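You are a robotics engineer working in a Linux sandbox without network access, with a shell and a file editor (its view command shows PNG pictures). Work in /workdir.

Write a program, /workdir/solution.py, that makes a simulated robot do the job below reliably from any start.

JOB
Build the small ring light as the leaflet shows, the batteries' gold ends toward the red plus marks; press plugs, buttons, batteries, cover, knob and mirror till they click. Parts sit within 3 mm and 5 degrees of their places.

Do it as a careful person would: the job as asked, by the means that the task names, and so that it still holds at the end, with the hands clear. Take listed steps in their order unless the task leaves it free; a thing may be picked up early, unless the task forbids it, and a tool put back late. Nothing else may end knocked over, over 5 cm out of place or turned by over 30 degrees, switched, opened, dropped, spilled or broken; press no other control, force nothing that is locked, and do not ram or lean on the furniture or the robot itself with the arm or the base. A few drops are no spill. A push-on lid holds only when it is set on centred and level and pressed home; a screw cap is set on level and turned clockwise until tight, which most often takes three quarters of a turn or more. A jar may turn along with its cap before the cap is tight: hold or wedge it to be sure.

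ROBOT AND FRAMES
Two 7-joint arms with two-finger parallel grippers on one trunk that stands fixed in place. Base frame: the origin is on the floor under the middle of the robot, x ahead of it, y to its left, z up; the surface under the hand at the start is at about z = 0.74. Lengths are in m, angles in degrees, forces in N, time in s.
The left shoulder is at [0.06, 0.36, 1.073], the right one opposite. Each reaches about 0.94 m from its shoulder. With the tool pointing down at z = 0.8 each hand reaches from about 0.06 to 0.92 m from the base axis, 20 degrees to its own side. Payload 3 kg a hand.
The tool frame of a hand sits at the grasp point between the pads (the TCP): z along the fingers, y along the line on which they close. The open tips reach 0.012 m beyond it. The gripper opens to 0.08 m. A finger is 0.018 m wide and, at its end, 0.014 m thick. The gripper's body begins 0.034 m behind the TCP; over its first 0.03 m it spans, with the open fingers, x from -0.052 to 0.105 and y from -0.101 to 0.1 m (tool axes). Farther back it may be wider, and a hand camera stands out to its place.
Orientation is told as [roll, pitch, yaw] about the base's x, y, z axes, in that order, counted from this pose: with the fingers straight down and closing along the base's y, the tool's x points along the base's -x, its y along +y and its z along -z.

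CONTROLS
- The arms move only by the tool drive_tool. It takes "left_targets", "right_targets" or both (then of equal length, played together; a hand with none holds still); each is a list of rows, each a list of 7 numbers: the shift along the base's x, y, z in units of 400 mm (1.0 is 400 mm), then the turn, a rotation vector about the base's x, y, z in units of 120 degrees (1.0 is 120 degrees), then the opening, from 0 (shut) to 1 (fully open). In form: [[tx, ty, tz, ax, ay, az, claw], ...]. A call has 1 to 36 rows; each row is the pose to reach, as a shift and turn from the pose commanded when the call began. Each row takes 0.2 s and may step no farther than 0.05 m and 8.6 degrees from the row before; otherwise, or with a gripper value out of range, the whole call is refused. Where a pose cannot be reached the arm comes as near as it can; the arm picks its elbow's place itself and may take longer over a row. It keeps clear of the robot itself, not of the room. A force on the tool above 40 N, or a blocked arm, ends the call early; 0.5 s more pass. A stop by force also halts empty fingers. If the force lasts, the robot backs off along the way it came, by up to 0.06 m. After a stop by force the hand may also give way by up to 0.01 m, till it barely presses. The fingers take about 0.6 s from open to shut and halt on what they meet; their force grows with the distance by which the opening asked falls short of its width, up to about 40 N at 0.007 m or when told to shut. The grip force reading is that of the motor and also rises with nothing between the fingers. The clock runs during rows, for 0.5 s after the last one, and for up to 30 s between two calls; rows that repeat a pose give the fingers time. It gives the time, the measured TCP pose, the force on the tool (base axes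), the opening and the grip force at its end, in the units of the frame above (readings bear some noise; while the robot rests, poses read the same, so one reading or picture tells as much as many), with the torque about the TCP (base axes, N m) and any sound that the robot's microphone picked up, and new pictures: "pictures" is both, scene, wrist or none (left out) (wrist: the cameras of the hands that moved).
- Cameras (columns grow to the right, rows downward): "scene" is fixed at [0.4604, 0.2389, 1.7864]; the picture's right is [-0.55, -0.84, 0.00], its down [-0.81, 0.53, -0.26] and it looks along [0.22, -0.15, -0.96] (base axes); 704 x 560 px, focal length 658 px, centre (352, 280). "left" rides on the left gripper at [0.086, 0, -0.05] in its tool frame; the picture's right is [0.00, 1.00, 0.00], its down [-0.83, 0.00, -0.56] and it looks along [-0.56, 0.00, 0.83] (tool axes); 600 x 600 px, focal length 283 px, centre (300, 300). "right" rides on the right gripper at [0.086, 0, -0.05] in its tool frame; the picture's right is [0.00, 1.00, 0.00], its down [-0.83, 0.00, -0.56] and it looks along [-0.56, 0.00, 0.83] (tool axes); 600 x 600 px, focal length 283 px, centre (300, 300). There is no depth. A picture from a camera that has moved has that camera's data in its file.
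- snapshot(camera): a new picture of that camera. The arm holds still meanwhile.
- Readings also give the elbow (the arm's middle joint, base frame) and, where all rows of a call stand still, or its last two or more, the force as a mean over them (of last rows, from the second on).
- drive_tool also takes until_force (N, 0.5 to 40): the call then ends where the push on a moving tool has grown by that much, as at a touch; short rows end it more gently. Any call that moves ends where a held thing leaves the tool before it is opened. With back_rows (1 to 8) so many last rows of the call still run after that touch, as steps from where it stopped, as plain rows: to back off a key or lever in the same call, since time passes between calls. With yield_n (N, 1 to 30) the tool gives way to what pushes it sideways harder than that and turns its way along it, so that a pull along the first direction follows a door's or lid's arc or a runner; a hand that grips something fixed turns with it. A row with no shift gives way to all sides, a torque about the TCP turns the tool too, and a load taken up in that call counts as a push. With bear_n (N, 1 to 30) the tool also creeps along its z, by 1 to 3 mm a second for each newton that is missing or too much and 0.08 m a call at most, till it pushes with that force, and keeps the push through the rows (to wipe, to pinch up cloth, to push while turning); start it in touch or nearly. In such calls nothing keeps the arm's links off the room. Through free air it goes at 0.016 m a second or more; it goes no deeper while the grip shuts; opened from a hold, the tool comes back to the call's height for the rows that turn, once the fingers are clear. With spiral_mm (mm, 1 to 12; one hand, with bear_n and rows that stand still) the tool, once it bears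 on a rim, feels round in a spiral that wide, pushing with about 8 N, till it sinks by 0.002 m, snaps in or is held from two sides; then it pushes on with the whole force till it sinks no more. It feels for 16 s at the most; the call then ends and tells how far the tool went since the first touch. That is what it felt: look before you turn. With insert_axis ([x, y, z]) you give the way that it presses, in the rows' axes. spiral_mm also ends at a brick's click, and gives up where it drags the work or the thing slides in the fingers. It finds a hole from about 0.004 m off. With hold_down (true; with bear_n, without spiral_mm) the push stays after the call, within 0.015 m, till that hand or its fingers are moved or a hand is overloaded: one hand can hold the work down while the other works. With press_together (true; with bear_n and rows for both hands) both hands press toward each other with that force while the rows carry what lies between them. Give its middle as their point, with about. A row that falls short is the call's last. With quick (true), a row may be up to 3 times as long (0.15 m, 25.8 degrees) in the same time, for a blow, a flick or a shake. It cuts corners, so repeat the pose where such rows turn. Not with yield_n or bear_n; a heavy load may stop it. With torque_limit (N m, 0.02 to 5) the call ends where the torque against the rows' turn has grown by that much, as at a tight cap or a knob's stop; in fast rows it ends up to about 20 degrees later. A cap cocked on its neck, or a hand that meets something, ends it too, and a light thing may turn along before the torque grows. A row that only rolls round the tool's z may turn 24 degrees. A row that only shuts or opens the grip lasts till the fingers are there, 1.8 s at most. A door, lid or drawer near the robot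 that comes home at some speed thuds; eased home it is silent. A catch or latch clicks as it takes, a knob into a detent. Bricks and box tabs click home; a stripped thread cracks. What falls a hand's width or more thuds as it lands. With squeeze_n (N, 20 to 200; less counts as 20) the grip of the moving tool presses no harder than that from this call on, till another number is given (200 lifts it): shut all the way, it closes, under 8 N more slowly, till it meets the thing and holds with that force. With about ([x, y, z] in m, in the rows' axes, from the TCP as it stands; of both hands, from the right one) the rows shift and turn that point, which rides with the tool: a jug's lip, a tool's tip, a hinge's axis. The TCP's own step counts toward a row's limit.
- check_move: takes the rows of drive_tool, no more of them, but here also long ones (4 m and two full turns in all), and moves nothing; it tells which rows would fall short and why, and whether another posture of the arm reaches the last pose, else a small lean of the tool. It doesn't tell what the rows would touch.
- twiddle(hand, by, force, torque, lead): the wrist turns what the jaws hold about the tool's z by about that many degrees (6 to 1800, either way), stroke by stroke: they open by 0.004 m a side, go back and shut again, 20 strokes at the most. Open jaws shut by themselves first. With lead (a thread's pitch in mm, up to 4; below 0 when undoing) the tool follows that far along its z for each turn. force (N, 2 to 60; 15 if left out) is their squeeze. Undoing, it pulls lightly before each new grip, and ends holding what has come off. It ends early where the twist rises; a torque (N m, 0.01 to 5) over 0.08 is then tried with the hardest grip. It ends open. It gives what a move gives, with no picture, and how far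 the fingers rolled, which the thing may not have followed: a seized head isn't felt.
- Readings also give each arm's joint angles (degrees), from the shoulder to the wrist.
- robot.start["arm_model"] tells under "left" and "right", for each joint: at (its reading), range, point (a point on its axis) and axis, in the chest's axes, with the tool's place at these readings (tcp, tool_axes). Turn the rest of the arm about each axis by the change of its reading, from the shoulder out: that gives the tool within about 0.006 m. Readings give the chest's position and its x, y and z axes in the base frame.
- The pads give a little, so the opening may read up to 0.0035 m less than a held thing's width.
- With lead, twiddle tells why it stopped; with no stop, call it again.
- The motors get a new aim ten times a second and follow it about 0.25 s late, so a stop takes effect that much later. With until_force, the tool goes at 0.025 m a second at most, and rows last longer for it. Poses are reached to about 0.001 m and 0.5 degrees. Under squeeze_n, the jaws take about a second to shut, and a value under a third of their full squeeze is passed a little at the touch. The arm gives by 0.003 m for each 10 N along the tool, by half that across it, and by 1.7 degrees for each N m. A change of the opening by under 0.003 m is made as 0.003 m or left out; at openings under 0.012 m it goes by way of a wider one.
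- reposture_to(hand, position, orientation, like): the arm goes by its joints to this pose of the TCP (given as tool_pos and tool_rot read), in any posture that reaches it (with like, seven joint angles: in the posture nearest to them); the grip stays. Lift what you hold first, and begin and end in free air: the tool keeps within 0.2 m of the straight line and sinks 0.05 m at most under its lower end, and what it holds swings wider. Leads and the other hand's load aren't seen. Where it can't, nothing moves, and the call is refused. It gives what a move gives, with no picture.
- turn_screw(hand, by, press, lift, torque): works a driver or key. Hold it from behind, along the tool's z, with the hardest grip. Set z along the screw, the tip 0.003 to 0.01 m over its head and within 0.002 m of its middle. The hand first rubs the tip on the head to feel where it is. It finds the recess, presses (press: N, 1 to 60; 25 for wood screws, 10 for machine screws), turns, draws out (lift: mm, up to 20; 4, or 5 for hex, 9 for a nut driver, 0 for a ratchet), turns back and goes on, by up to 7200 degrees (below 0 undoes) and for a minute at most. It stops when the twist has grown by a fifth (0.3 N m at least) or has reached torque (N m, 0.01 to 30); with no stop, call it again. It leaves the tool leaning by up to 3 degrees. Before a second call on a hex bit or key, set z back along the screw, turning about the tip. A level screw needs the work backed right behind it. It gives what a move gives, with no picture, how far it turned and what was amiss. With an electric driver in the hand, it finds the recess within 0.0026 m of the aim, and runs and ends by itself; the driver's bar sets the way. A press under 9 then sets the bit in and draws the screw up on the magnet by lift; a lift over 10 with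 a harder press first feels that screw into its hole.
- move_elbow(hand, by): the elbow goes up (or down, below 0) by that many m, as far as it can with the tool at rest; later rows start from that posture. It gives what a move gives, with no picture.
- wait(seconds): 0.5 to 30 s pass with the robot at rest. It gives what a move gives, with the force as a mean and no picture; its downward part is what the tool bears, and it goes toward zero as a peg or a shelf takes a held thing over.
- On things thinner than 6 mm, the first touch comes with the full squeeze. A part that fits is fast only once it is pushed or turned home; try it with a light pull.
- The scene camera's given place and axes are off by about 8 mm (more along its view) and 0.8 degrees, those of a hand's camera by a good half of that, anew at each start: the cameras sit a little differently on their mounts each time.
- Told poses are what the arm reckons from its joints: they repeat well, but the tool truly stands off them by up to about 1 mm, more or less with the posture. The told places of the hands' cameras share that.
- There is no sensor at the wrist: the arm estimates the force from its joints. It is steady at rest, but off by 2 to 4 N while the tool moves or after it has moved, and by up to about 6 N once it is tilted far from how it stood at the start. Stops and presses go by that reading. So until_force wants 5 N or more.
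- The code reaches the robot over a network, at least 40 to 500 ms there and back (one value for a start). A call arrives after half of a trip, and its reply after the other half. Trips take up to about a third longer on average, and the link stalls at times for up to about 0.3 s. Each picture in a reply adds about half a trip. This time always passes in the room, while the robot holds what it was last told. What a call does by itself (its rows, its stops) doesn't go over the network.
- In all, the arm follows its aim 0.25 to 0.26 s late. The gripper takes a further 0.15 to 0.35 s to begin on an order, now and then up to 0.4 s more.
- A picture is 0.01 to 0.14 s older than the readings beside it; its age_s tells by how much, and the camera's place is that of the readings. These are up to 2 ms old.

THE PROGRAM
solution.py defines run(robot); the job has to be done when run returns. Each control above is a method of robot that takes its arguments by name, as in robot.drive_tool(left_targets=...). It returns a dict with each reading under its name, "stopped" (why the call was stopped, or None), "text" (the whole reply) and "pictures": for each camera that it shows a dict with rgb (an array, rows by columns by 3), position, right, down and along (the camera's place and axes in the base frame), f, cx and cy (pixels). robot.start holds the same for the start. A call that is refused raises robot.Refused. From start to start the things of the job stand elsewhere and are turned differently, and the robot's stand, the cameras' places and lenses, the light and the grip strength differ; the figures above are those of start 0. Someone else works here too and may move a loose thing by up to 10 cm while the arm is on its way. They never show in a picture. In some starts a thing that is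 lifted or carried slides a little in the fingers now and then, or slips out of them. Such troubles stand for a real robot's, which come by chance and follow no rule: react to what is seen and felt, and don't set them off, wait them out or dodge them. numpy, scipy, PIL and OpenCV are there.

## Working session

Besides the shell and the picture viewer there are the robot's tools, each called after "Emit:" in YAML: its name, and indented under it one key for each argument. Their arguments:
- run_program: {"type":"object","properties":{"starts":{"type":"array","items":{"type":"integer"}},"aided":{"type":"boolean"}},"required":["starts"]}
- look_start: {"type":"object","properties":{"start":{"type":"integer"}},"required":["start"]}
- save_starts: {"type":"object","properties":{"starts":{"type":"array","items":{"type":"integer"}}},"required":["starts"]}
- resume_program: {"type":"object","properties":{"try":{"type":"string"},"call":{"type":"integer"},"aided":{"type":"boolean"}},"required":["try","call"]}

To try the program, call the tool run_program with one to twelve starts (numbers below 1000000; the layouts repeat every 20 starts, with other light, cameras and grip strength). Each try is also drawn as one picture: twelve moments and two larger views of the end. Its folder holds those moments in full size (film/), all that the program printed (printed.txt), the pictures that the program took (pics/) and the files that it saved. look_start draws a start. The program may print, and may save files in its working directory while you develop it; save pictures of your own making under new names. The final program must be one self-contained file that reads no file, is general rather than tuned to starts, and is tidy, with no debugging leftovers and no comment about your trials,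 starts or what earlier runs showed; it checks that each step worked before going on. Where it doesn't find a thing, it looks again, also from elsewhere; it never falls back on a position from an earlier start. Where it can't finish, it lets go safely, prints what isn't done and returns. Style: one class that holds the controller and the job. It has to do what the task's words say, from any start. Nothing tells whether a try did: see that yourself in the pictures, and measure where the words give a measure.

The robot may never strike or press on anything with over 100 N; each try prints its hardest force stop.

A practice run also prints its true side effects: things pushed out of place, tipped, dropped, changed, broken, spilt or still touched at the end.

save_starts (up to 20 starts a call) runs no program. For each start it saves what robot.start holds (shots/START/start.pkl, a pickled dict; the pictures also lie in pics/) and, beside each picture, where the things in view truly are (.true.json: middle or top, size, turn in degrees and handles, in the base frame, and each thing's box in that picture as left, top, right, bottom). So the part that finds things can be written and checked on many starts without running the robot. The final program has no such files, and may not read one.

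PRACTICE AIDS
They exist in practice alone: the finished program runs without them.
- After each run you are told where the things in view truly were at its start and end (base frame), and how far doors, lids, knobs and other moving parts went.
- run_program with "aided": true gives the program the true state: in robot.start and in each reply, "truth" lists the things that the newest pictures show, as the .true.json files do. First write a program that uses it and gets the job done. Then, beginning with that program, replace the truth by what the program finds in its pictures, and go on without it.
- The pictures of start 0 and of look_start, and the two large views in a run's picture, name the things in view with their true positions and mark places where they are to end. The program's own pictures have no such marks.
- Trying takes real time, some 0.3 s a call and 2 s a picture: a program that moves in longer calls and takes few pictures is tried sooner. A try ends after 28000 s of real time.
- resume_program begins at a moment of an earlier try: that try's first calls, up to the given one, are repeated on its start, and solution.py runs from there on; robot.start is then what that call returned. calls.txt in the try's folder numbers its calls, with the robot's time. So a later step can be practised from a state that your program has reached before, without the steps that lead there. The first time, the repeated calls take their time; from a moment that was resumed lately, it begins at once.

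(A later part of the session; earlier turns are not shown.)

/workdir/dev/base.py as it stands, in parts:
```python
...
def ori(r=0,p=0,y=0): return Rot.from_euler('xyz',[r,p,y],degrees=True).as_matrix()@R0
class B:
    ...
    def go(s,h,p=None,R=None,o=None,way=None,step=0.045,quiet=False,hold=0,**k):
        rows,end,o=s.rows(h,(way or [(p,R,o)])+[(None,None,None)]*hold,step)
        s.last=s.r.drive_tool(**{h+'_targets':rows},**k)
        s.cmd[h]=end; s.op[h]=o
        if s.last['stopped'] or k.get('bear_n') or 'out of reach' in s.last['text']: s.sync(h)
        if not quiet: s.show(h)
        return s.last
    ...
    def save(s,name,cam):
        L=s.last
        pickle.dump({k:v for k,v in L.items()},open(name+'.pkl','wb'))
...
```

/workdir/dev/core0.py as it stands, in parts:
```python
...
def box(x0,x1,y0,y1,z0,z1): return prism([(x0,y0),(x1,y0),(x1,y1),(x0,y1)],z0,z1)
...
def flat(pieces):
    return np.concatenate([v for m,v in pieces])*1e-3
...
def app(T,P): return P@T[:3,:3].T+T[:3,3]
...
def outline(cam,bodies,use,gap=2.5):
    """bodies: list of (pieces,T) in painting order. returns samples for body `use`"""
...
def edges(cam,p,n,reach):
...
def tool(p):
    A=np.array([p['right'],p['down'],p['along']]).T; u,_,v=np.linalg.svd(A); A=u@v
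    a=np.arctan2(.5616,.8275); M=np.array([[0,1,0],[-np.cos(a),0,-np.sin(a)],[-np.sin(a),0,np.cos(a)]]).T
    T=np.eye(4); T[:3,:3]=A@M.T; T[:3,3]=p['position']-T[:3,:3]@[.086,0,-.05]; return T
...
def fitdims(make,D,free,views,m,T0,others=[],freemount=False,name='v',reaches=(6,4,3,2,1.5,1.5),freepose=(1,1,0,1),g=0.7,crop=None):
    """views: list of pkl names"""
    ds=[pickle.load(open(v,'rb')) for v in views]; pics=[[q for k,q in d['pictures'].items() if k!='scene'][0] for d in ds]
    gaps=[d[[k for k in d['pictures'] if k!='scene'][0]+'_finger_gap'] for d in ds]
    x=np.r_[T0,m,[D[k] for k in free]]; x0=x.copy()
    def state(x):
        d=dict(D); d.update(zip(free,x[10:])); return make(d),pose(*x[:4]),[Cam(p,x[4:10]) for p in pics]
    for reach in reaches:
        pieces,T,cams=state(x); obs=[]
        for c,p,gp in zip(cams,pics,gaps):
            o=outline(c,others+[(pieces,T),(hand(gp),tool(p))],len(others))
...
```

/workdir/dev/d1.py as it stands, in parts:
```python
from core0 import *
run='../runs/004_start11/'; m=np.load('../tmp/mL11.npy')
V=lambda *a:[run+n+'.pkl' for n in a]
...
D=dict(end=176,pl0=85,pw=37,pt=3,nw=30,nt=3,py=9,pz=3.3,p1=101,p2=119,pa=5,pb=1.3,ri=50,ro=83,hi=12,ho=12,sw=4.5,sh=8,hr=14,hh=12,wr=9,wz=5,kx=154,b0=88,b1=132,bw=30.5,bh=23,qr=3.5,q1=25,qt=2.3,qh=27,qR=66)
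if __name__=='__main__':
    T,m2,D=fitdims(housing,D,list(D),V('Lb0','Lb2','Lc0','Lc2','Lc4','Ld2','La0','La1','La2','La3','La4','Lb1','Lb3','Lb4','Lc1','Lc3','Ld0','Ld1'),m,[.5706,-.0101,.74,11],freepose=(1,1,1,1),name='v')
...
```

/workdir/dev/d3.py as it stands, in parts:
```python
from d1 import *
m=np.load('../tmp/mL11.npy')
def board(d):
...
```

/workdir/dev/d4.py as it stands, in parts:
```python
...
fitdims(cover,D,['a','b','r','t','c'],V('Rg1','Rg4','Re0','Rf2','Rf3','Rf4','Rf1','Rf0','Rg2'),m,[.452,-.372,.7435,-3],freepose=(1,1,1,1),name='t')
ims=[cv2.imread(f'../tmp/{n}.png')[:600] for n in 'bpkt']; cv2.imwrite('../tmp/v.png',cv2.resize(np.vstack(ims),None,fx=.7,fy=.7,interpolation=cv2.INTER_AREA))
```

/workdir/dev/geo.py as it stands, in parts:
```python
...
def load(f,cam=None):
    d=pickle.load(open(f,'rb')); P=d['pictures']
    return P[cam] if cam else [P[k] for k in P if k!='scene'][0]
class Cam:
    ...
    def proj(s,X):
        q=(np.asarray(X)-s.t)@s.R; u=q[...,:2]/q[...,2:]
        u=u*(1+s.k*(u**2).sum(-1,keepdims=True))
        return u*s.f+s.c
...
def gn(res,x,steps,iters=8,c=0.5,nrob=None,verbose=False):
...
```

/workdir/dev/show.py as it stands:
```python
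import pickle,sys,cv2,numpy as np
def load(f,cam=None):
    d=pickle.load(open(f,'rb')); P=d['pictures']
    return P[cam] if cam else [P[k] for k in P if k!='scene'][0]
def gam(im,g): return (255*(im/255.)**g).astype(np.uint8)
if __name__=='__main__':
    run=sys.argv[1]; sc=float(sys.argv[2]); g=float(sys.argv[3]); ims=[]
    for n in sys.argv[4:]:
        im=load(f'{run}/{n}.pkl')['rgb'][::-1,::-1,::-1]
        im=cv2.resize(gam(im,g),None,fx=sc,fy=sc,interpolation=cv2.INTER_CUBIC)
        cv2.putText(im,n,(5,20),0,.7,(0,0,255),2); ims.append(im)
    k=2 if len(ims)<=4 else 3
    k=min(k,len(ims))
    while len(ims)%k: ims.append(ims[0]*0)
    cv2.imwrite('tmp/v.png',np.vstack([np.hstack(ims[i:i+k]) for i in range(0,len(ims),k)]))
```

View /workdir/tmp/v.png

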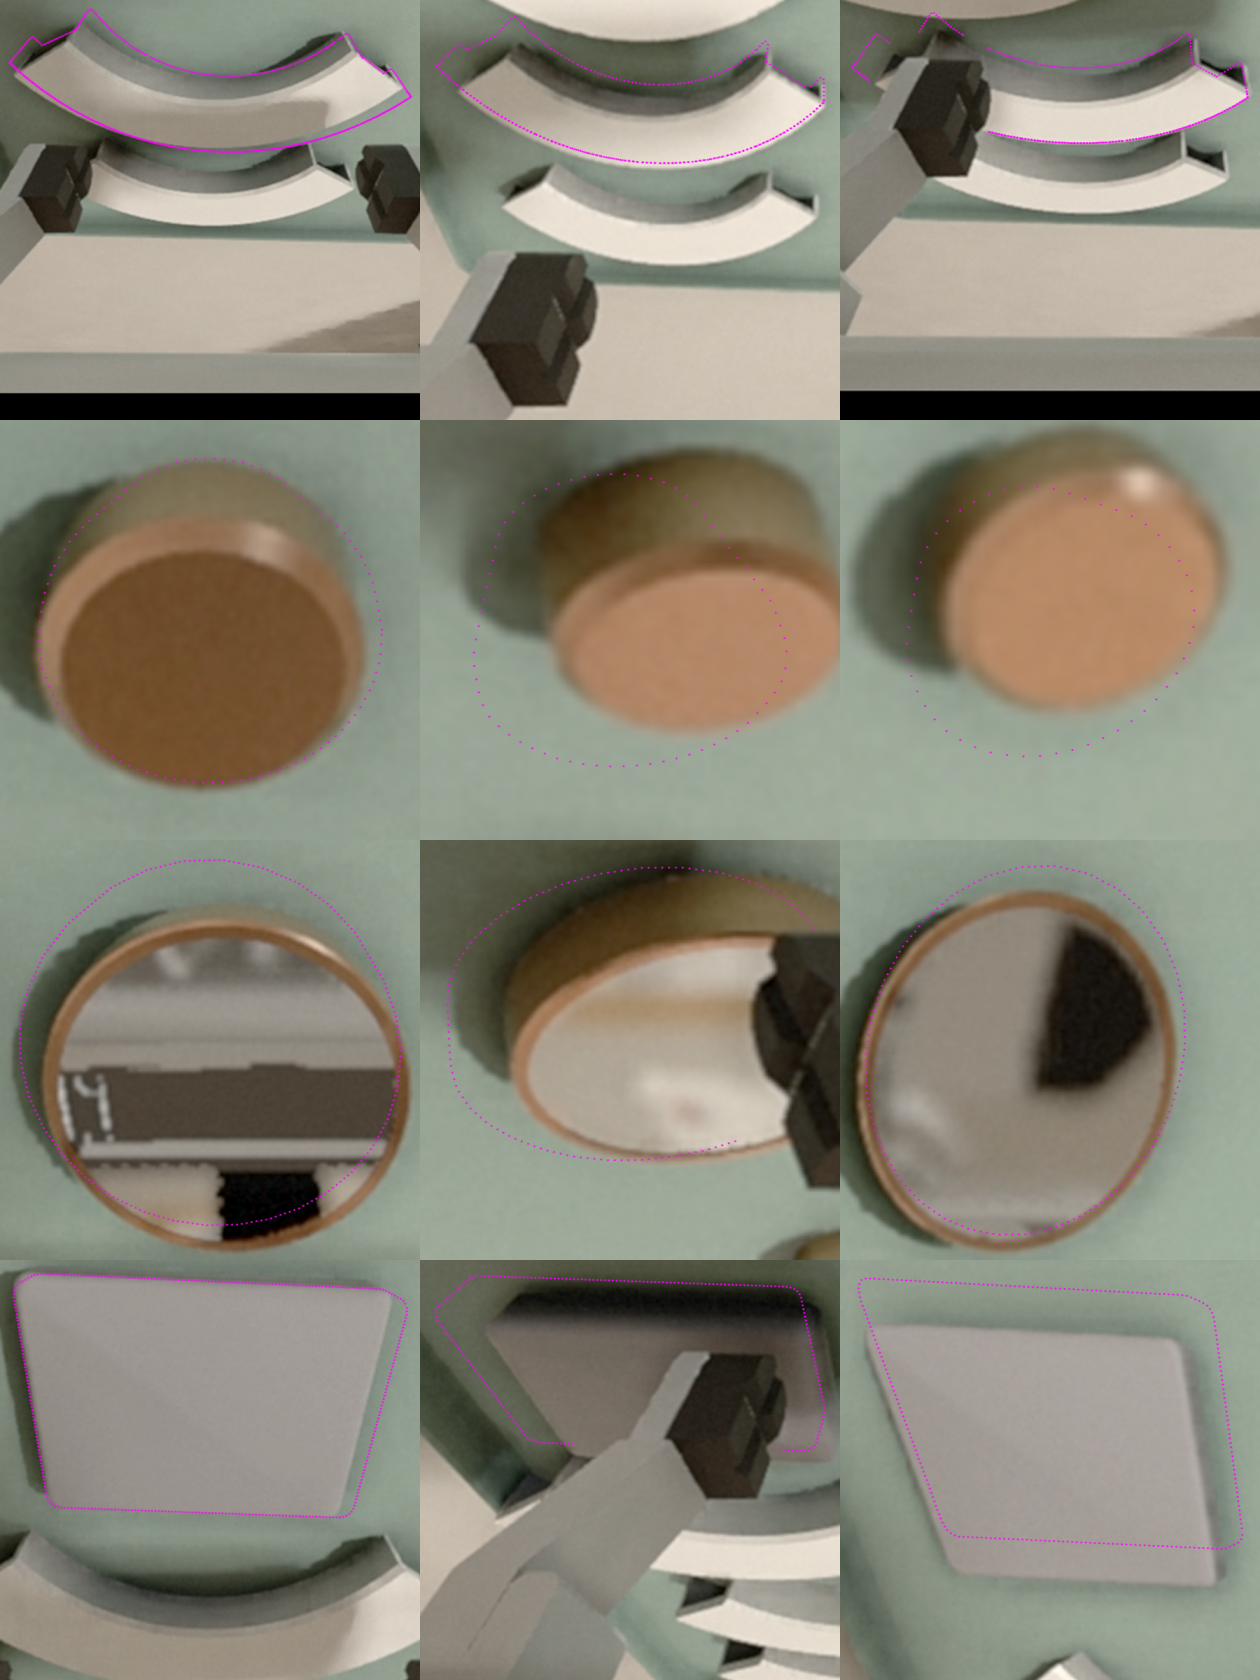

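```bash
cd /workdir/dev; cat > d5.py <<'E'
from core0 import *
run='../runs/004_start11/'; m=np.load('../tmp/mL11.npy')
def pads(d,gap):
    out=[]; g=gap*500
    for s in(1,-1):
        out.append(('k',np.r_[box(-d['a'],d['a'],g,g+d['y1'],d['z1']-.01,d['z1']),box(-d['a'],d['a'],g,g+d['y0'],d['z0'],d['z0']+.01)]*[1,s,1]))
        out.append(('block',box(-9,9,g-2.5,g+.5,-6,10)*[1,s,1]))
        out.append(('block',box(-9,11,g+d['y0']+1,g+d['y0']+4,-12,d['z0']-.5)*[1,s,1]))
    return out
if __name__=='__main__':
    names=['Lo0','Lo1','Lo2','Lg4','Le0','La2','La0','Lb1','Ld2','Lf1']
    ds=[pickle.load(open(run+n+'.pkl','rb')) for n in names]
    D=dict(a=8.75,y1=6,y0=8,z1=11.5,z0=-7); K=list(D); x=np.array([D[k] for k in K]); x0=x.copy()
    for reach in(6,4,3,2,1.5):
        obs=[]
        for d in ds:
            p=d['pictures']['left']; c=Cam(p,m); a,b,t,q,n=outline(c,[(pads(dict(zip(K,x)),d['left_finger_gap']),tool(p))],0)
            s,ok,st=edges(c,q,n,reach); obs.append((c,d['left_finger_gap'],tool(p),a[ok],b[ok],t[ok,None],(q+n*s[:,None])[ok],n[ok]))
        def res(x):
            r=[]
            for c,g,T,a,b,t,q,n in obs:
                W=app(T,flat(pads(dict(zip(K,x)),g))); r.append(((c.proj(W[a]*(1-t)+W[b]*t)-q)*n).sum(1))
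            return np.concatenate(r+[(x-x0)*.1])
        x,r=gn(res,x,[1e-3]*5,c=reach/4)
    print(dict(zip(K,x.round(2))),np.median(abs(r)),len(r))
    ims=[]
    for d in ds[:4]:
        p=d['pictures']['left']; c=Cam(p,m); q=outline(c,[(pads(dict(zip(K,x)),d['left_finger_gap']),tool(p))],0)[3]
        im=cv2.resize((255*(p['rgb'][390:520,90:490,::-1]/255.)**.55).astype(np.uint8),None,fx=2.5,fy=2.5,interpolation=cv2.INTER_CUBIC)
        for u in (q-[90,390]+.5)*2.5-.5: cv2.circle(im,(int(u[0]*16),int(u[1]*16)),16,(255,0,255),-1,16,4)
        ims.append(im)
    cv2.imwrite('../tmp/v.png',np.vstack([np.hstack(ims[:2]),np.hstack(ims[2:])]))
E
export OMP_NUM_THREADS=1; time python3 d5.py
```

```text
{'a': np.float64(9.44), 'y1': np.float64(8.78), 'y0': np.float64(8.8), 'z1': np.float64(9.38), 'z0': np.float64(-5.04)} 0.20240530765250503 1432
real	0m1.835s
user	0m1.552s
sys	0m0.262s
```

View /workdir/tmp/v.png

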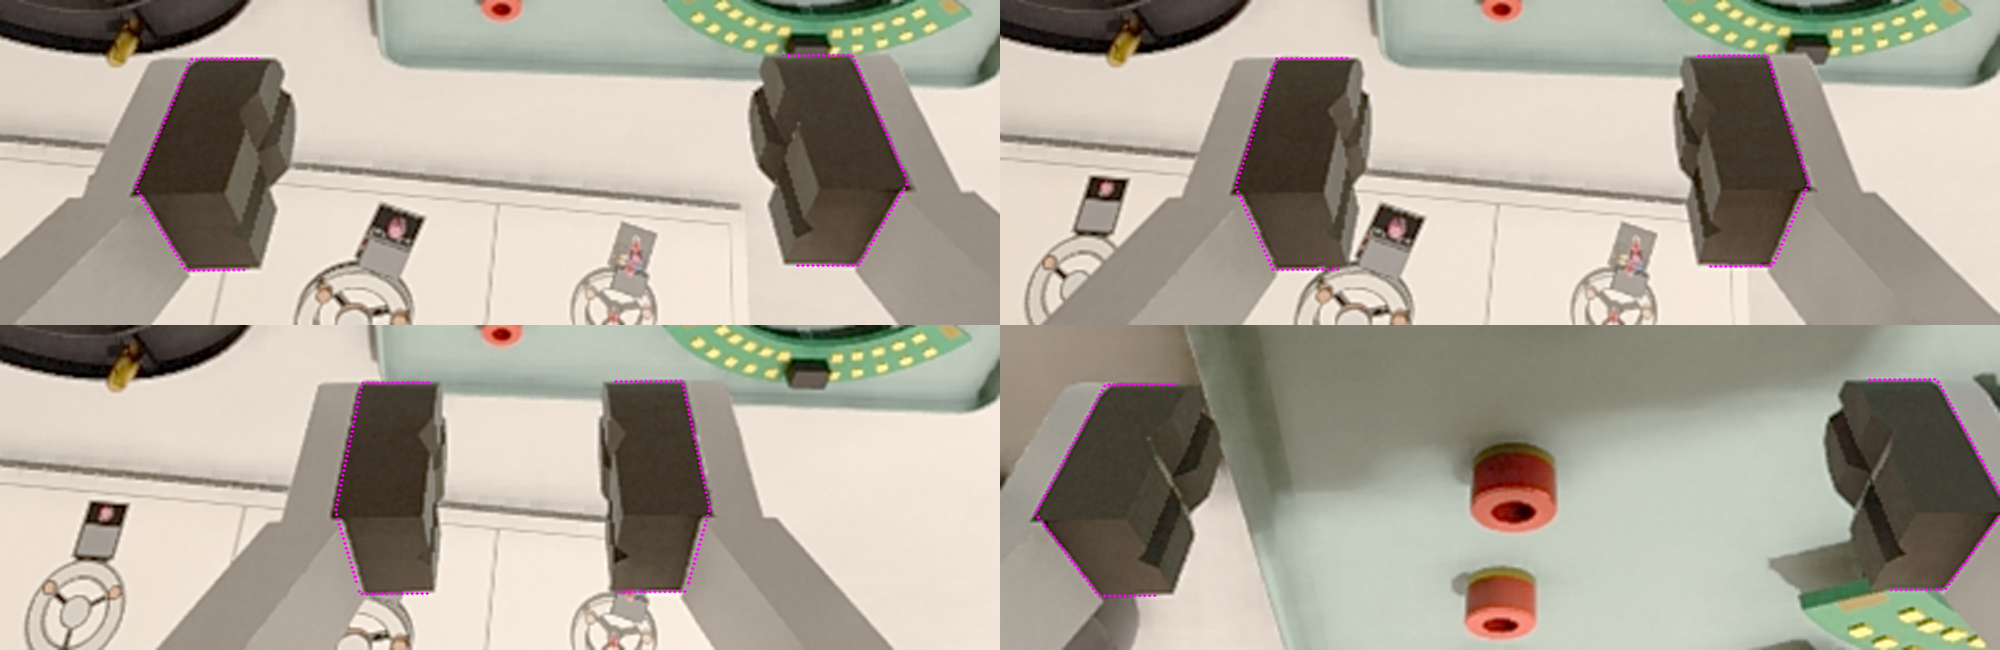

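```bash
cd /workdir/dev; cat > d6.py <<'E'
from core0 import *
import glob
R0=np.diag([-1.,1,-1])
def rel(d,h):
    p=d['pictures'][h]; R=Rot.from_euler('xyz',d[h+'_tool_rot'],degrees=True).as_matrix()@R0
    A=np.array([p['right'],p['down'],p['along']]).T
    a=np.arctan2(.5616,.8275); M=np.array([[0,1,0],[-np.cos(a),0,-np.sin(a)],[-np.sin(a),0,np.cos(a)]]).T
    return np.r_[R.T@(p['position']-np.array(d[h+'_tool_pos']))*1e3,np.degrees(Rot.from_matrix(R.T@A@M.T).as_rotvec())]
np.set_printoptions(suppress=True,precision=2,linewidth=150)
X=np.array([np.r_[rel(d,'left'),rel(d,'right')] for d in [pickle.load(open(f'../shots/{s}/start.pkl','rb')) for s in range(20)]]); print(X[:6],X.mean(0),X.std(0),sep='\n')
for h in('left','right'):
    X=np.array([rel(pickle.load(open(f,'rb')),h) for f in sorted(glob.glob(f'../runs/004_start11/{h[0].upper()}*.pkl'))]); print(X.mean(0),X.std(0))
E
python3 d6.py
```

```text
[[ 85.9   -0.15 -50.7   -0.    -0.02  -0.03  85.6   -0.3  -50.2    0.02  -0.    -0.11]
 [ 86.59  -0.1  -50.25  -0.03  -0.14  -0.03  87.09   0.44 -50.25   0.04  -0.13  -0.04]
 [ 86.     0.05 -50.5   -0.05   0.01   0.08  85.7   -0.1  -50.1   -0.07  -0.01   0.03]
 [ 86.7   -0.1  -50.2    0.03  -0.03  -0.11  86.79   0.6  -50.05   0.01  -0.05  -0.03]
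 [ 86.31   0.25 -50.65  -0.03  -0.08   0.04  86.6    0.76 -50.    -0.05  -0.07   0.08]
 [ 85.79   0.3  -50.55  -0.01  -0.05   0.04  86.2    0.65 -49.8   -0.02  -0.08  -0.  ]]
[ 86.1    0.1  -50.39   0.01  -0.04   0.01  86.18   0.23 -50.1    0.01  -0.06   0.  ]
[0.31 0.29 0.39 0.05 0.05 0.05 0.5  0.54 0.17 0.05 0.04 0.05]
[ 86.05   0.1  -50.52   0.02  -0.05  -0.  ] [0.17 0.21 0.18 0.03 0.03 0.03]
[ 85.86  -0.04 -50.29   0.01  -0.04  -0.01] [0.36 0.43 0.16 0.03 0.03 0.03]
```

```bash
cd /workdir/dev; cat > d7.py <<'E'
from core0 import *
import glob
np.set_printoptions(suppress=True,precision=2,linewidth=150)
for h in('left','right'):
    for f in sorted(glob.glob(f'../runs/004_start11/{h[0].upper()}[abfg]*.pkl')):
        d=pickle.load(open(f,'rb')); T=tool(d['pictures'][h]); p=np.array(d[h+'_tool_pos'])*1e3; n=np.round(p/5)*5
        print(f[-7:-4],n,'read',p-n,'cam',T[:3,3]*1e3-n,'diff',T[:3,3]*1e3-p,round(d[h+'_tool_rot'][2]),d[h+'_joint angles'])
E
python3 d7.py
```

```text
La0 [560. -10. 870.] read [ 0.1  0.4 -0.3] cam [0.24 0.39 0.41] diff [ 0.14 -0.01  0.71] -110 [19.1, 29.3, 18.2, 110.9, -13.3, 42.0, -64.8]
La1 [560. -10. 870.] read [ 0.   0.4 -0.2] cam [0.18 0.55 0.59] diff [0.18 0.15 0.79] -55 [28.0, 28.2, 8.8, 111.3, -6.3, 41.0, -14.4]
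La2 [560. -10. 870.] read [ 0.4  0.3 -0.4] cam [0.38 0.34 0.06] diff [-0.02  0.04  0.46] 0 [36.9, 27.9, -0.5, 111.4, 0.7, 40.6, 36.0]
La3 [560. -10. 870.] read [ 0.2 -0.4 -0.5] cam [ 0.17 -0.39  0.29] diff [-0.03  0.01  0.79] 55 [46.0, 28.4, -9.9, 111.2, 7.3, 41.1, 86.7]
La4 [560. -10. 870.] read [ 0.1  0.1 -0.1] cam [0.15 0.1  0.8 ] diff [0.05 0.   0.9 ] 110 [85.2, 43.6, -53.8, 108.6, 45.2, 51.8, 118.8]
Lb0 [560. -10. 800.] read [0.1 0.1 0.1] cam [0.44 0.02 0.46] diff [ 0.34 -0.08  0.36] 90 [77.8, 48.0, -43.9, 107.3, 47.2, 44.7, 97.8]
Lb1 [560. -10. 800.] read [ 0.6  0.1 -0.2] cam [0.82 0.17 0.38] diff [0.22 0.07 0.58] 45 [71.9, 44.3, -37.0, 107.9, 39.5, 41.3, 56.6]
Lb2 [560. -10. 800.] read [-0.1  0.1  0.3] cam [ 0.05 -0.07  0.89] diff [ 0.15 -0.17  0.59] 0 [65.4, 41.0, -29.7, 108.8, 31.3, 38.5, 16.6]
Lb3 [560. -10. 800.] read [-0.2 -0.4  0.2] cam [-0.19 -0.27  0.66] diff [0.01 0.13 0.46] -45 [58.1, 38.6, -21.9, 109.5, 22.8, 36.3, -23.0]
Lb4 [560. -10. 800.] read [0.1 0.6 0. ] cam [0.42 0.64 0.6 ] diff [0.32 0.04 0.6 ] -90 [49.9, 36.9, -13.6, 110.1, 14.3, 34.6, -62.8]
Lf0 [520. 290. 800.] read [ 0.4  0.1 -0.4] cam [0.75 0.4  0.31] diff [0.35 0.3  0.71] -110 [30.7, 20.1, -18.8, 142.5, 19.4, 19.4, -115.5]
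Lf1 [520. 290. 800.] read [0.4 0.1 0. ] cam [0.58 0.23 0.67] diff [0.18 0.13 0.67] -55 [42.3, 22.1, -28.9, 141.6, 29.9, 21.6, -68.1]
Lf2 [520. 290. 800.] read [-0.3  0.1  0.1] cam [-0.15  0.24  0.92] diff [0.15 0.14 0.82] 0 [53.3, 25.3, -38.6, 140.7, 40.6, 24.6, -20.6]
Lf3 [520. 290. 800.] read [-0.2  0.3 -0.1] cam [0.03 0.36 0.55] diff [0.23 0.06 0.65] 55 [64.3, 30.7, -48.6, 139.3, 51.6, 29.4, 27.2]
Lf4 [520. 290. 800.] read [-0.4  0.4 -0.2] cam [-0.19  0.47  0.4 ] diff [0.21 0.07 0.6 ] 110 [71.9, 36.4, -55.6, 138.4, 60.0, 34.4, 77.1]
Lg0 [580. 300. 790.] read [-0.4 -0.1  0.1] cam [-0.36  0.11  0.83] diff [0.04 0.21 0.73] 0 [46.6, 33.1, -36.0, 129.1, 41.4, 29.3, -22.3]
Lg1 [510. 300. 790.] read [-0.4  0.3  0.1] cam [-0.06  0.54  0.54] diff [0.34 0.24 0.44] 0 [51.8, 25.8, -37.1, 142.1, 43.9, 22.5, -24.1]
Lg2 [470. 250. 790.] read [-0.1  0.   0. ] cam [0.13 0.05 0.73] diff [0.23 0.05 0.73] 0 [59.1, 22.2, -35.9, 147.5, 43.6, 19.0, -16.7]
Lg3 [550. 170. 780.] read [ 0.1  0.2 -0.5] cam [0.32 0.37 0.23] diff [0.22 0.17 0.73] 0 [59.6, 34.7, -34.4, 128.0, 42.2, 28.8, -8.1]
Lg4 [460. 170. 780.] read [ 0.2  0.7 -0.5] cam [0.11 0.64 0.02] diff [-0.09 -0.06  0.52] 0 [65.7, 25.5, -32.6, 143.6, 44.0, 19.7, -6.5]
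Ra0 [560. -10. 870.] read [ 0.4  0.2 -0.2] cam [1.2  0.11 0.04] diff [ 0.8  -0.09  0.24] -110 [82.6, 40.0, -51.3, 111.5, 41.5, 49.1, 118.9]
Ra1 [560. -10. 870.] read [ 0.3 -0.2 -0.2] cam [0.77 0.06 0.12] diff [0.47 0.26 0.32] -55 [75.2, 34.9, -42.5, 112.5, 32.6, 45.2, 69.0]
Ra2 [560. -10. 870.] read [0.1 0.2 0.3] cam [ 0.65 -0.13  0.66] diff [ 0.55 -0.33  0.36] 0 [66.5, 31.0, -32.9, 113.2, 24.1, 42.6, 19.5]
Ra3 [560. -10. 870.] read [ 0.4  0.5 -0.1] cam [0.95 0.12 0.33] diff [ 0.55 -0.38  0.43] 55 [57.3, 28.5, -23.1, 113.5, 16.6, 41.1, -30.9]
Ra4 [560. -10. 870.] read [ 0.2 -0.5  0.4] cam [ 0.64 -0.64  0.5 ] diff [ 0.44 -0.14  0.1 ] 110 [46.4, 26.8, -11.8, 113.9, 8.1, 40.3, -80.5]
Rf0 [ 520. -310.  800.] read [-0.7 -0.1 -0.4] cam [0.17 0.14 0.09] diff [0.87 0.24 0.49] -110 [59.9, 29.1, -46.6, 140.2, 49.3, 27.7, 81.4]
Rf1 [ 520. -310.  800.] read [-0.7  0.  -0.5] cam [-0.27  0.12 -0.16] diff [0.43 0.12 0.34] -55 [50.1, 24.7, -37.6, 141.4, 39.4, 23.4, 33.2]
Rf2 [ 520. -310.  800.] read [ 0.3  0.2 -0.5] cam [0.59 0.09 0.19] diff [ 0.29 -0.11  0.69] 0 [39.2, 21.7, -28.2, 142.2, 29.0, 21.0, -14.7]
Rf3 [ 520. -310.  800.] read [-0.4 -0.1 -0.2] cam [ 0.04 -0.18  0.12] diff [ 0.44 -0.08  0.32] 55 [26.2, 19.5, -17.0, 143.2, 17.2, 19.1, -61.1]
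Rf4 [ 520. -310.  800.] read [ 0.1 -0.2 -0.1] cam [ 0.75 -0.34  0.02] diff [ 0.65 -0.14  0.12] 110 [14.3, 18.6, -6.9, 143.5, 7.3, 18.3, -109.2]
Rg0 [ 580. -340.  790.] read [ 0.1  0.  -0.2] cam [ 0.59 -0.22  0.43] diff [ 0.49 -0.22  0.63] 0 [32.7, 29.5, -27.1, 130.7, 31.3, 25.6, -19.7]
Rg1 [ 500. -370.  790.] read [ 0.   0.1 -0.3] cam [ 0.3  -0.08  0.14] diff [ 0.3  -0.18  0.44] 0 [31.4, 21.1, -26.7, 145.9, 32.7, 17.5, -25.0]
Rg2 [ 500. -250.  790.] read [-0.6 -0.4 -0.1] cam [-0.1  -0.24  0.05] diff [0.5  0.16 0.15] 0 [45.9, 22.2, -26.3, 143.7, 31.8, 18.6, -8.9]
Rg3 [ 570. -210.  780.] read [ 0.1 -0.2 -0.2] cam [ 0.41 -0.46  0.17] diff [ 0.31 -0.26  0.37] 0 [44.1, 31.7, -24.5, 128.2, 30.6, 25.4, -5.0]
Rg4 [ 430. -300.  775.] read [-0.6 -0.1  0.2] cam [ 0.   -0.17  0.4 ] diff [ 0.6  -0.07  0.2 ] 0 [38.9, 17.7, -20.5, 156.0, 39.6, 9.6, -19.9]
```

```bash
cd /workdir; cat > dev/e4.py <<'E'
def Rz(a): return Rot.from_euler('z',a,degrees=True).as_matrix()
def run(robot):
    b=B(robot); h='left'
    C=np.array([0.57116,-0.00995,0]); Y=11.17
    def H(x,y,z,a=0): return C+Rz(Y+a)@[x/1e3,y/1e3,0]+[0,0,z]
    def up(z): b.go(h,[*b.cmd[h][0][:2],z],quiet=True)
    def touch(p,yaw,name):
        b.go(h,[p[0],p[1],0.81],ori(0,0,yaw),0.02,quiet=True)
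        b.go(h,[p[0],p[1],p[2]+0.004],hold=2,quiet=True)
        print(name,end=' '); b.go(h,[p[0],p[1],p[2]-0.006],until_force=5,step=0.001); up(0.81)
    b.go('right',[0.45,-0.4,1.0],ori(),quiet=True)
    touch([0.48,0.21,0.7555],0,'tray')
    touch(H(-120,-70,0.752),Y,'table')
    touch(H(-142,24,0.7575),Y,'plate')
    touch(H(66,0,0.756,60),Y+60,'channel')
    # board
    p=np.array([0.45808,0.30284,0])+Rz(-3.86)@[0.065,0,0]
    b.go(h,p+[0,0,0.80],ori(0,0,-3.86),0.35,hold=2,quiet=True)
    b.go(h,p+[0,0,0.7685],hold=2,pictures='wrist'); b.save('b0',h)
    b.go(h,o=0,hold=2,pictures='wrist'); b.save('b1',h)
    up(0.80)
    b.go(h,H(65,0,0.80,60),ori(0,0,Y+60),hold=2,pictures='wrist'); b.save('b2',h)
    b.go(h,H(65,0,0.772,60),hold=2)
    b.go(h,H(65,0,0.755,60),until_force=5,step=0.002,pictures='wrist'); b.save('b3',h); print(b.last['text'])
    b.go(h,o=0.27,hold=1); up(0.80); b.go(h,hold=1,pictures='wrist'); b.save('b4',h)
    # plug
    p=np.array([0.51693,0.16865,0])
    b.go(h,p+[0,0,0.80],ori(),0.35,hold=2,quiet=True)
    b.go(h,p+[0,0,0.758],hold=2,quiet=True)
    b.go(h,o=0,hold=2,pictures='wrist'); b.save('p1',h)
    up(0.80)
    b.go(h,H(66,0,0.79),ori(0,0,Y),hold=2,pictures='wrist'); b.save('p2',h)
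    b.go(h,H(66,0,0.755),until_force=6,step=0.002,pictures='wrist'); b.save('p3',h)
    for i in range(6):
        b.go(h,b.cmd[h][0]-[0,0,0.001],hold=2)
    print(b.last['text'])
    b.go(h,o=0.28,hold=1); up(0.80); b.go(h,hold=1,pictures='wrist'); b.save('p4',h)
E
cat dev/base.py dev/e4.py > solution.py
```

```text
(no output)
```

Emit:
run_program:
  starts: [11]
  aided: true

```text
start 11: the program ran to its end; ended at 71 s after 42 calls; force stops 1, the hardest at 40 N; side effects: none; picture: runs/006_start11/film.png
truly, at the start (base frame, m): ring light housing middle [0.525, -0.019, 0.753], turned -79.0 degrees; curved lamp board middle [0.628, 0.29, 0.757], turned -94.0 degrees; curved diffuser middle [0.637, -0.348, 0.75], turned -93.0 degrees; curved lamp board middle [0.57, 0.295, 0.757], turned -94.0 degrees; curved diffuser middle [0.579, -0.345, 0.75], turned -93.0 degrees; curved lamp board middle [0.512, 0.299, 0.757], turned -94.0 degrees; curved diffuser middle [0.521, -0.342, 0.75], turned -93.0 degrees; link plug middle [0.62, 0.161, 0.748], turned -94.0 degrees; lock button middle [0.645, -0.219, 0.749], turned -93.0 degrees; link plug middle [0.568, 0.164, 0.748], turned -94.0 degrees; lock button middle [0.59, -0.216, 0.749], turned -93.0 degrees; link plug middle [0.517, 0.168, 0.748], turned -94.0 degrees; lock button middle [0.535, -0.213, 0.749], turned -93.0 degrees; blue battery middle [0.438, 0.337, 0.755], turned -94.0 degrees; blue battery middle [0.432, 0.252, 0.755], turned -94.0 degrees; battery cover middle [0.452, -0.372, 0.749], turned -93.0 degrees
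truly, at the end (base frame, m): ring light housing middle [0.525, -0.02, 0.753], turned -79.0 degrees; curved lamp board middle [0.628, 0.29, 0.757], turned -94.0 degrees; curved diffuser middle [0.637, -0.348, 0.75], turned -93.0 degrees; curved lamp board middle [0.57, 0.295, 0.757], turned -94.0 degrees; curved diffuser middle [0.579, -0.345, 0.75], turned -93.0 degrees; curved lamp board middle [0.589, 0.04, 0.75], turned -19.0 degrees; curved diffuser middle [0.521, -0.342, 0.75], turned -93.0 degrees; link plug middle [0.62, 0.161, 0.748], turned -94.0 degrees; lock button middle [0.645, -0.219, 0.749], turned -93.0 degrees; link plug middle [0.568, 0.164, 0.748], turned -94.0 degrees; lock button middle [0.59, -0.216, 0.749], turned -93.0 degrees; link plug middle [0.636, 0.002, 0.757], turned -83.0 degrees; lock button middle [0.535, -0.213, 0.749], turned -93.0 degrees; blue battery middle [0.438, 0.337, 0.755], turned -94.0 degrees; blue battery middle [0.432, 0.252, 0.755], turned -94.0 degrees; battery cover middle [0.452, -0.372, 0.749], turned -93.0 degrees
s much as was asked; the commanded pose now lies on the row's line, as far along as the tool got {'stops so far': '1, the hardest at 40 N', 'stopped in row 14 (left hand)': "the force on the tool changed by as much as was asked; the commanded pose now lies on the row's line, as far along as the tool got"}
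61.0 left [0.6356, 0.0026, 0.7688] [0.0, -0.1, 11.0] F [-1.6, 1.2, 3.8] T [-0.18, -0.07, -0.02] gap 0.0161 26.2 stop None {'stops so far': '1, the hardest at 40 N'}
62.2 left [0.6356, 0.0026, 0.7684] [0.0, -0.1, 11.0] F [-2.9, 1.5, 5.7] T [-0.12, -0.11, -0.01] gap 0.0161 25.9 stop None {'stops so far': '1, the hardest at 40 N'}
63.5 left [0.6356, 0.0025, 0.7683] [0.0, -0.1, 11.0] F [-3.4, 1.8, 7.0] T [-0.1, -0.09, -0.01] gap 0.0161 25.9 stop None {'stops so far': '1, the hardest at 40 N'}
64.7 left [0.6356, 0.0024, 0.768] [0.0, -0.1, 11.0] F [-4.4, 2.3, 8.7] T [-0.09, -0.1, 0.0] gap 0.0161 26.4 stop None {'stops so far': '1, the hardest at 40 N'}
65.9 left [0.6357, 0.0024, 0.7679] [0.0, -0.1, 11.0] F [-4.9, 2.4, 9.3] T [-0.08, -0.11, 0.0] gap 0.0161 26.4 stop None {'stops so far': '1, the hardest at 40 N'}
67.2 left [0.6358, 0.0025, 0.7668] [0.0, -0.1, 11.0] F [-5.2, 3.8, 8.8] T [-0.25, -0.11, 0.03] gap 0.0161 26.0 stop None {'stops so far': '1, the hardest at 40 N'}
time_s: 67.2
left_tool_pos: [0.6358, 0.0025, 0.7668]
left_tool_rot: [0.0, -0.1, 11.0]
left_ft_force: [-5.2, 3.8, 8.8]
left_mean force: [-5.39, 3.8, 8.74]
left_wrist_torque: [-0.25, -0.11, 0.03]
left_finger_gap: 0.0161
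left_finger_force: 26.0
left_joint angles: [30.8, 47.5, 1.1, 94.7, -1.5, 37.7, 43.8]
left_elbow: [0.307, 0.2109, 1.2262]
right_tool_pos: [0.4494, -0.3996, 0.9998]
right_tool_rot: [0.0, 0.0, 0.1]
right_ft_force: [-0.3, -1.3, 0.2]
right_mean force: [-0.37, -1.28, 0.1]
right_wrist_torque: [0.12, -0.08, 0.08]
right_finger_gap: 0.08
right_finger_force: 0.2
right_joint angles: [-0.8, -21.7, -5.1, 152.8, -2.5, 48.8, -3.9]
right_elbow: [0.0189, -0.3671, 1.397]
left joints allow a turn about the tool's z of: [280.0, -100.0]
chest position: [-0.0003, 0.0, 1.073]
chest axes: [[1.0, 0.0, 0.0002], [0.0, 1.0, 0.0], [-0.0002, 0.0, 1.0]]
stops so far: 1, the hardest at 40 N
69.0 left [0.6357, 0.0026, 0.7669] [0.0, -0.1, 11.0] F [-2.2, 1.5, 0.5] T [-0.29, -0.17, 0.03] gap 0.0221 0.0 stop None {'stops so far': '1, the hardest at 40 N'}
70.9 left [0.6351, 0.0025, 0.7997] [0.0, -0.1, 11.0] F [-2.4, 2.1, 1.2] T [-0.32, -0.18, 0.02] gap 0.0221 0.1 stop None {'stops so far': '1, the hardest at 40 N'}
```

```bash
cd /workdir; cut -c1-175 runs/006_start11/printed.txt | grep -v "^left_\|^right_\|^chest" | head -32; python3 dev/show.py runs/006_start11 1.1 0.7 b1 b2 b3 p1 p2 p4
```

```text
tray 6.5 left [0.4805, 0.2099, 0.756] [0.0, 0.2, 0.1] F [-2.9, 0.1, 1.6] T [-0.13, -0.27, 0.08] gap 0.0011 0.1 stop stopped in row 7 (left hand): the force on the tool changed
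table 13.5 left [0.4662, -0.1018, 0.7523] [-0.1, 0.0, 11.0] F [-2.2, 0.3, 1.1] T [-0.21, -0.27, 0.02] gap 0.0011 0.0 stop stopped in row 8 (left hand): the force on the tool c
plate 22.3 left [0.4272, -0.0138, 0.758] [-0.1, 0.0, 11.0] F [-0.5, -0.6, 0.6] T [-0.11, -0.17, 0.02] gap 0.0011 0.0 stop stopped in row 23 (left hand): the force on the tool 
channel 29.1 left [0.5928, 0.0529, 0.757] [0.2, -0.1, 71.2] F [-2.0, 0.6, 1.8] T [-0.07, -0.2, -0.02] gap 0.0011 0.0 stop stopped in row 7 (left hand): the force on the tool c
34.4 left [0.5228, 0.2984, 0.7688] [0.1, 0.2, -3.8] F [-1.0, 1.1, 0.2] T [-0.4, -0.09, 0.02] gap 0.0281 0.0 stop None {'stops so far': '1, the hardest at 40 N'}
36.3 left [0.5228, 0.2984, 0.7688] [0.1, 0.2, -3.8] F [-1.0, 1.1, 0.3] T [-0.4, -0.09, 0.02] gap 0.0149 26.0 stop None {'stops so far': '1, the hardest at 40 N'}
40.5 left [0.592, 0.0512, 0.8] [0.1, 0.2, 71.2] F [-1.1, 1.3, -0.4] T [-0.29, -0.03, -0.1] gap 0.0149 26.0 stop None {'stops so far': '1, the hardest at 40 N'}
41.8 left [0.592, 0.0509, 0.7716] [0.1, 0.2, 71.3] F [-1.2, 1.5, 0.9] T [-0.28, -0.1, 0.08] gap 0.0149 26.3 stop None {'stops so far': '1, the hardest at 40 N'}
44.0 left [0.5929, 0.0512, 0.7617] [0.1, 0.2, 71.3] F [-2.4, 1.2, 1.1] T [-0.33, -0.18, 0.13] gap 0.0149 26.3 stop stopped in row 8 (left hand): the force on the tool changed 
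time_s: 44.0
left joints allow a turn about the tool's z of: [350.0, -50.0]
stops so far: 1, the hardest at 40 N
stopped in row 8 (left hand): the force on the tool changed by as much as was asked; the commanded pose now lies on the row's line, as far along as the tool got
45.3 left [0.5929, 0.0512, 0.7618] [0.1, 0.2, 71.3] F [-2.4, 1.3, 1.3] T [-0.34, -0.19, 0.13] gap 0.0218 0.1 stop None {'stops so far': '1, the hardest at 40 N'}
47.2 left [0.5924, 0.0511, 0.8001] [0.1, 0.2, 71.3] F [-2.7, 1.2, 1.4] T [-0.26, -0.25, -0.06] gap 0.0218 0.0 stop None {'stops so far': '1, the hardest at 40 N'}
53.0 left [0.5163, 0.1682, 0.7582] [-0.1, -0.1, 0.0] F [-0.6, 0.5, 1.7] T [-0.1, -0.16, 0.02] gap 0.0161 25.7 stop None {'stops so far': '1, the hardest at 40 N'}
56.1 left [0.6354, 0.0022, 0.79] [-0.1, -0.1, 11.0] F [-1.8, 1.9, 0.1] T [-0.44, 0.03, -0.07] gap 0.0161 26.1 stop None {'stops so far': '1, the hardest at 40 N'}
59.6 left [0.6356, 0.0026, 0.7688] [0.0, -0.1, 11.0] F [-1.4, 1.1, 2.9] T [-0.18, -0.06, -0.02] gap 0.0161 25.9 stop stopped in row 14 (left hand): the force on the tool chang
61.0 left [0.6356, 0.0026, 0.7688] [0.0, -0.1, 11.0] F [-1.6, 1.2, 3.8] T [-0.18, -0.07, -0.02] gap 0.0161 26.2 stop None {'stops so far': '1, the hardest at 40 N'}
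62.2 left [0.6356, 0.0026, 0.7684] [0.0, -0.1, 11.0] F [-2.9, 1.5, 5.7] T [-0.12, -0.11, -0.01] gap 0.0161 25.9 stop None {'stops so far': '1, the hardest at 40 N'}
63.5 left [0.6356, 0.0025, 0.7683] [0.0, -0.1, 11.0] F [-3.4, 1.8, 7.0] T [-0.1, -0.09, -0.01] gap 0.0161 25.9 stop None {'stops so far': '1, the hardest at 40 N'}
64.7 left [0.6356, 0.0024, 0.768] [0.0, -0.1, 11.0] F [-4.4, 2.3, 8.7] T [-0.09, -0.1, 0.0] gap 0.0161 26.4 stop None {'stops so far': '1, the hardest at 40 N'}
65.9 left [0.6357, 0.0024, 0.7679] [0.0, -0.1, 11.0] F [-4.9, 2.4, 9.3] T [-0.08, -0.11, 0.0] gap 0.0161 26.4 stop None {'stops so far': '1, the hardest at 40 N'}
67.2 left [0.6358, 0.0025, 0.7668] [0.0, -0.1, 11.0] F [-5.2, 3.8, 8.8] T [-0.25, -0.11, 0.03] gap 0.0161 26.0 stop None {'stops so far': '1, the hardest at 40 N'}
time_s: 67.2
left joints allow a turn about the tool's z of: [280.0, -100.0]
stops so far: 1, the hardest at 40 N
69.0 left [0.6357, 0.0026, 0.7669] [0.0, -0.1, 11.0] F [-2.2, 1.5, 0.5] T [-0.29, -0.17, 0.03] gap 0.0221 0.0 stop None {'stops so far': '1, the hardest at 40 N'}
70.9 left [0.6351, 0.0025, 0.7997] [0.0, -0.1, 11.0] F [-2.4, 2.1, 1.2] T [-0.32, -0.18, 0.02] gap 0.0221 0.1 stop None {'stops so far': '1, the hardest at 40 N'}
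```

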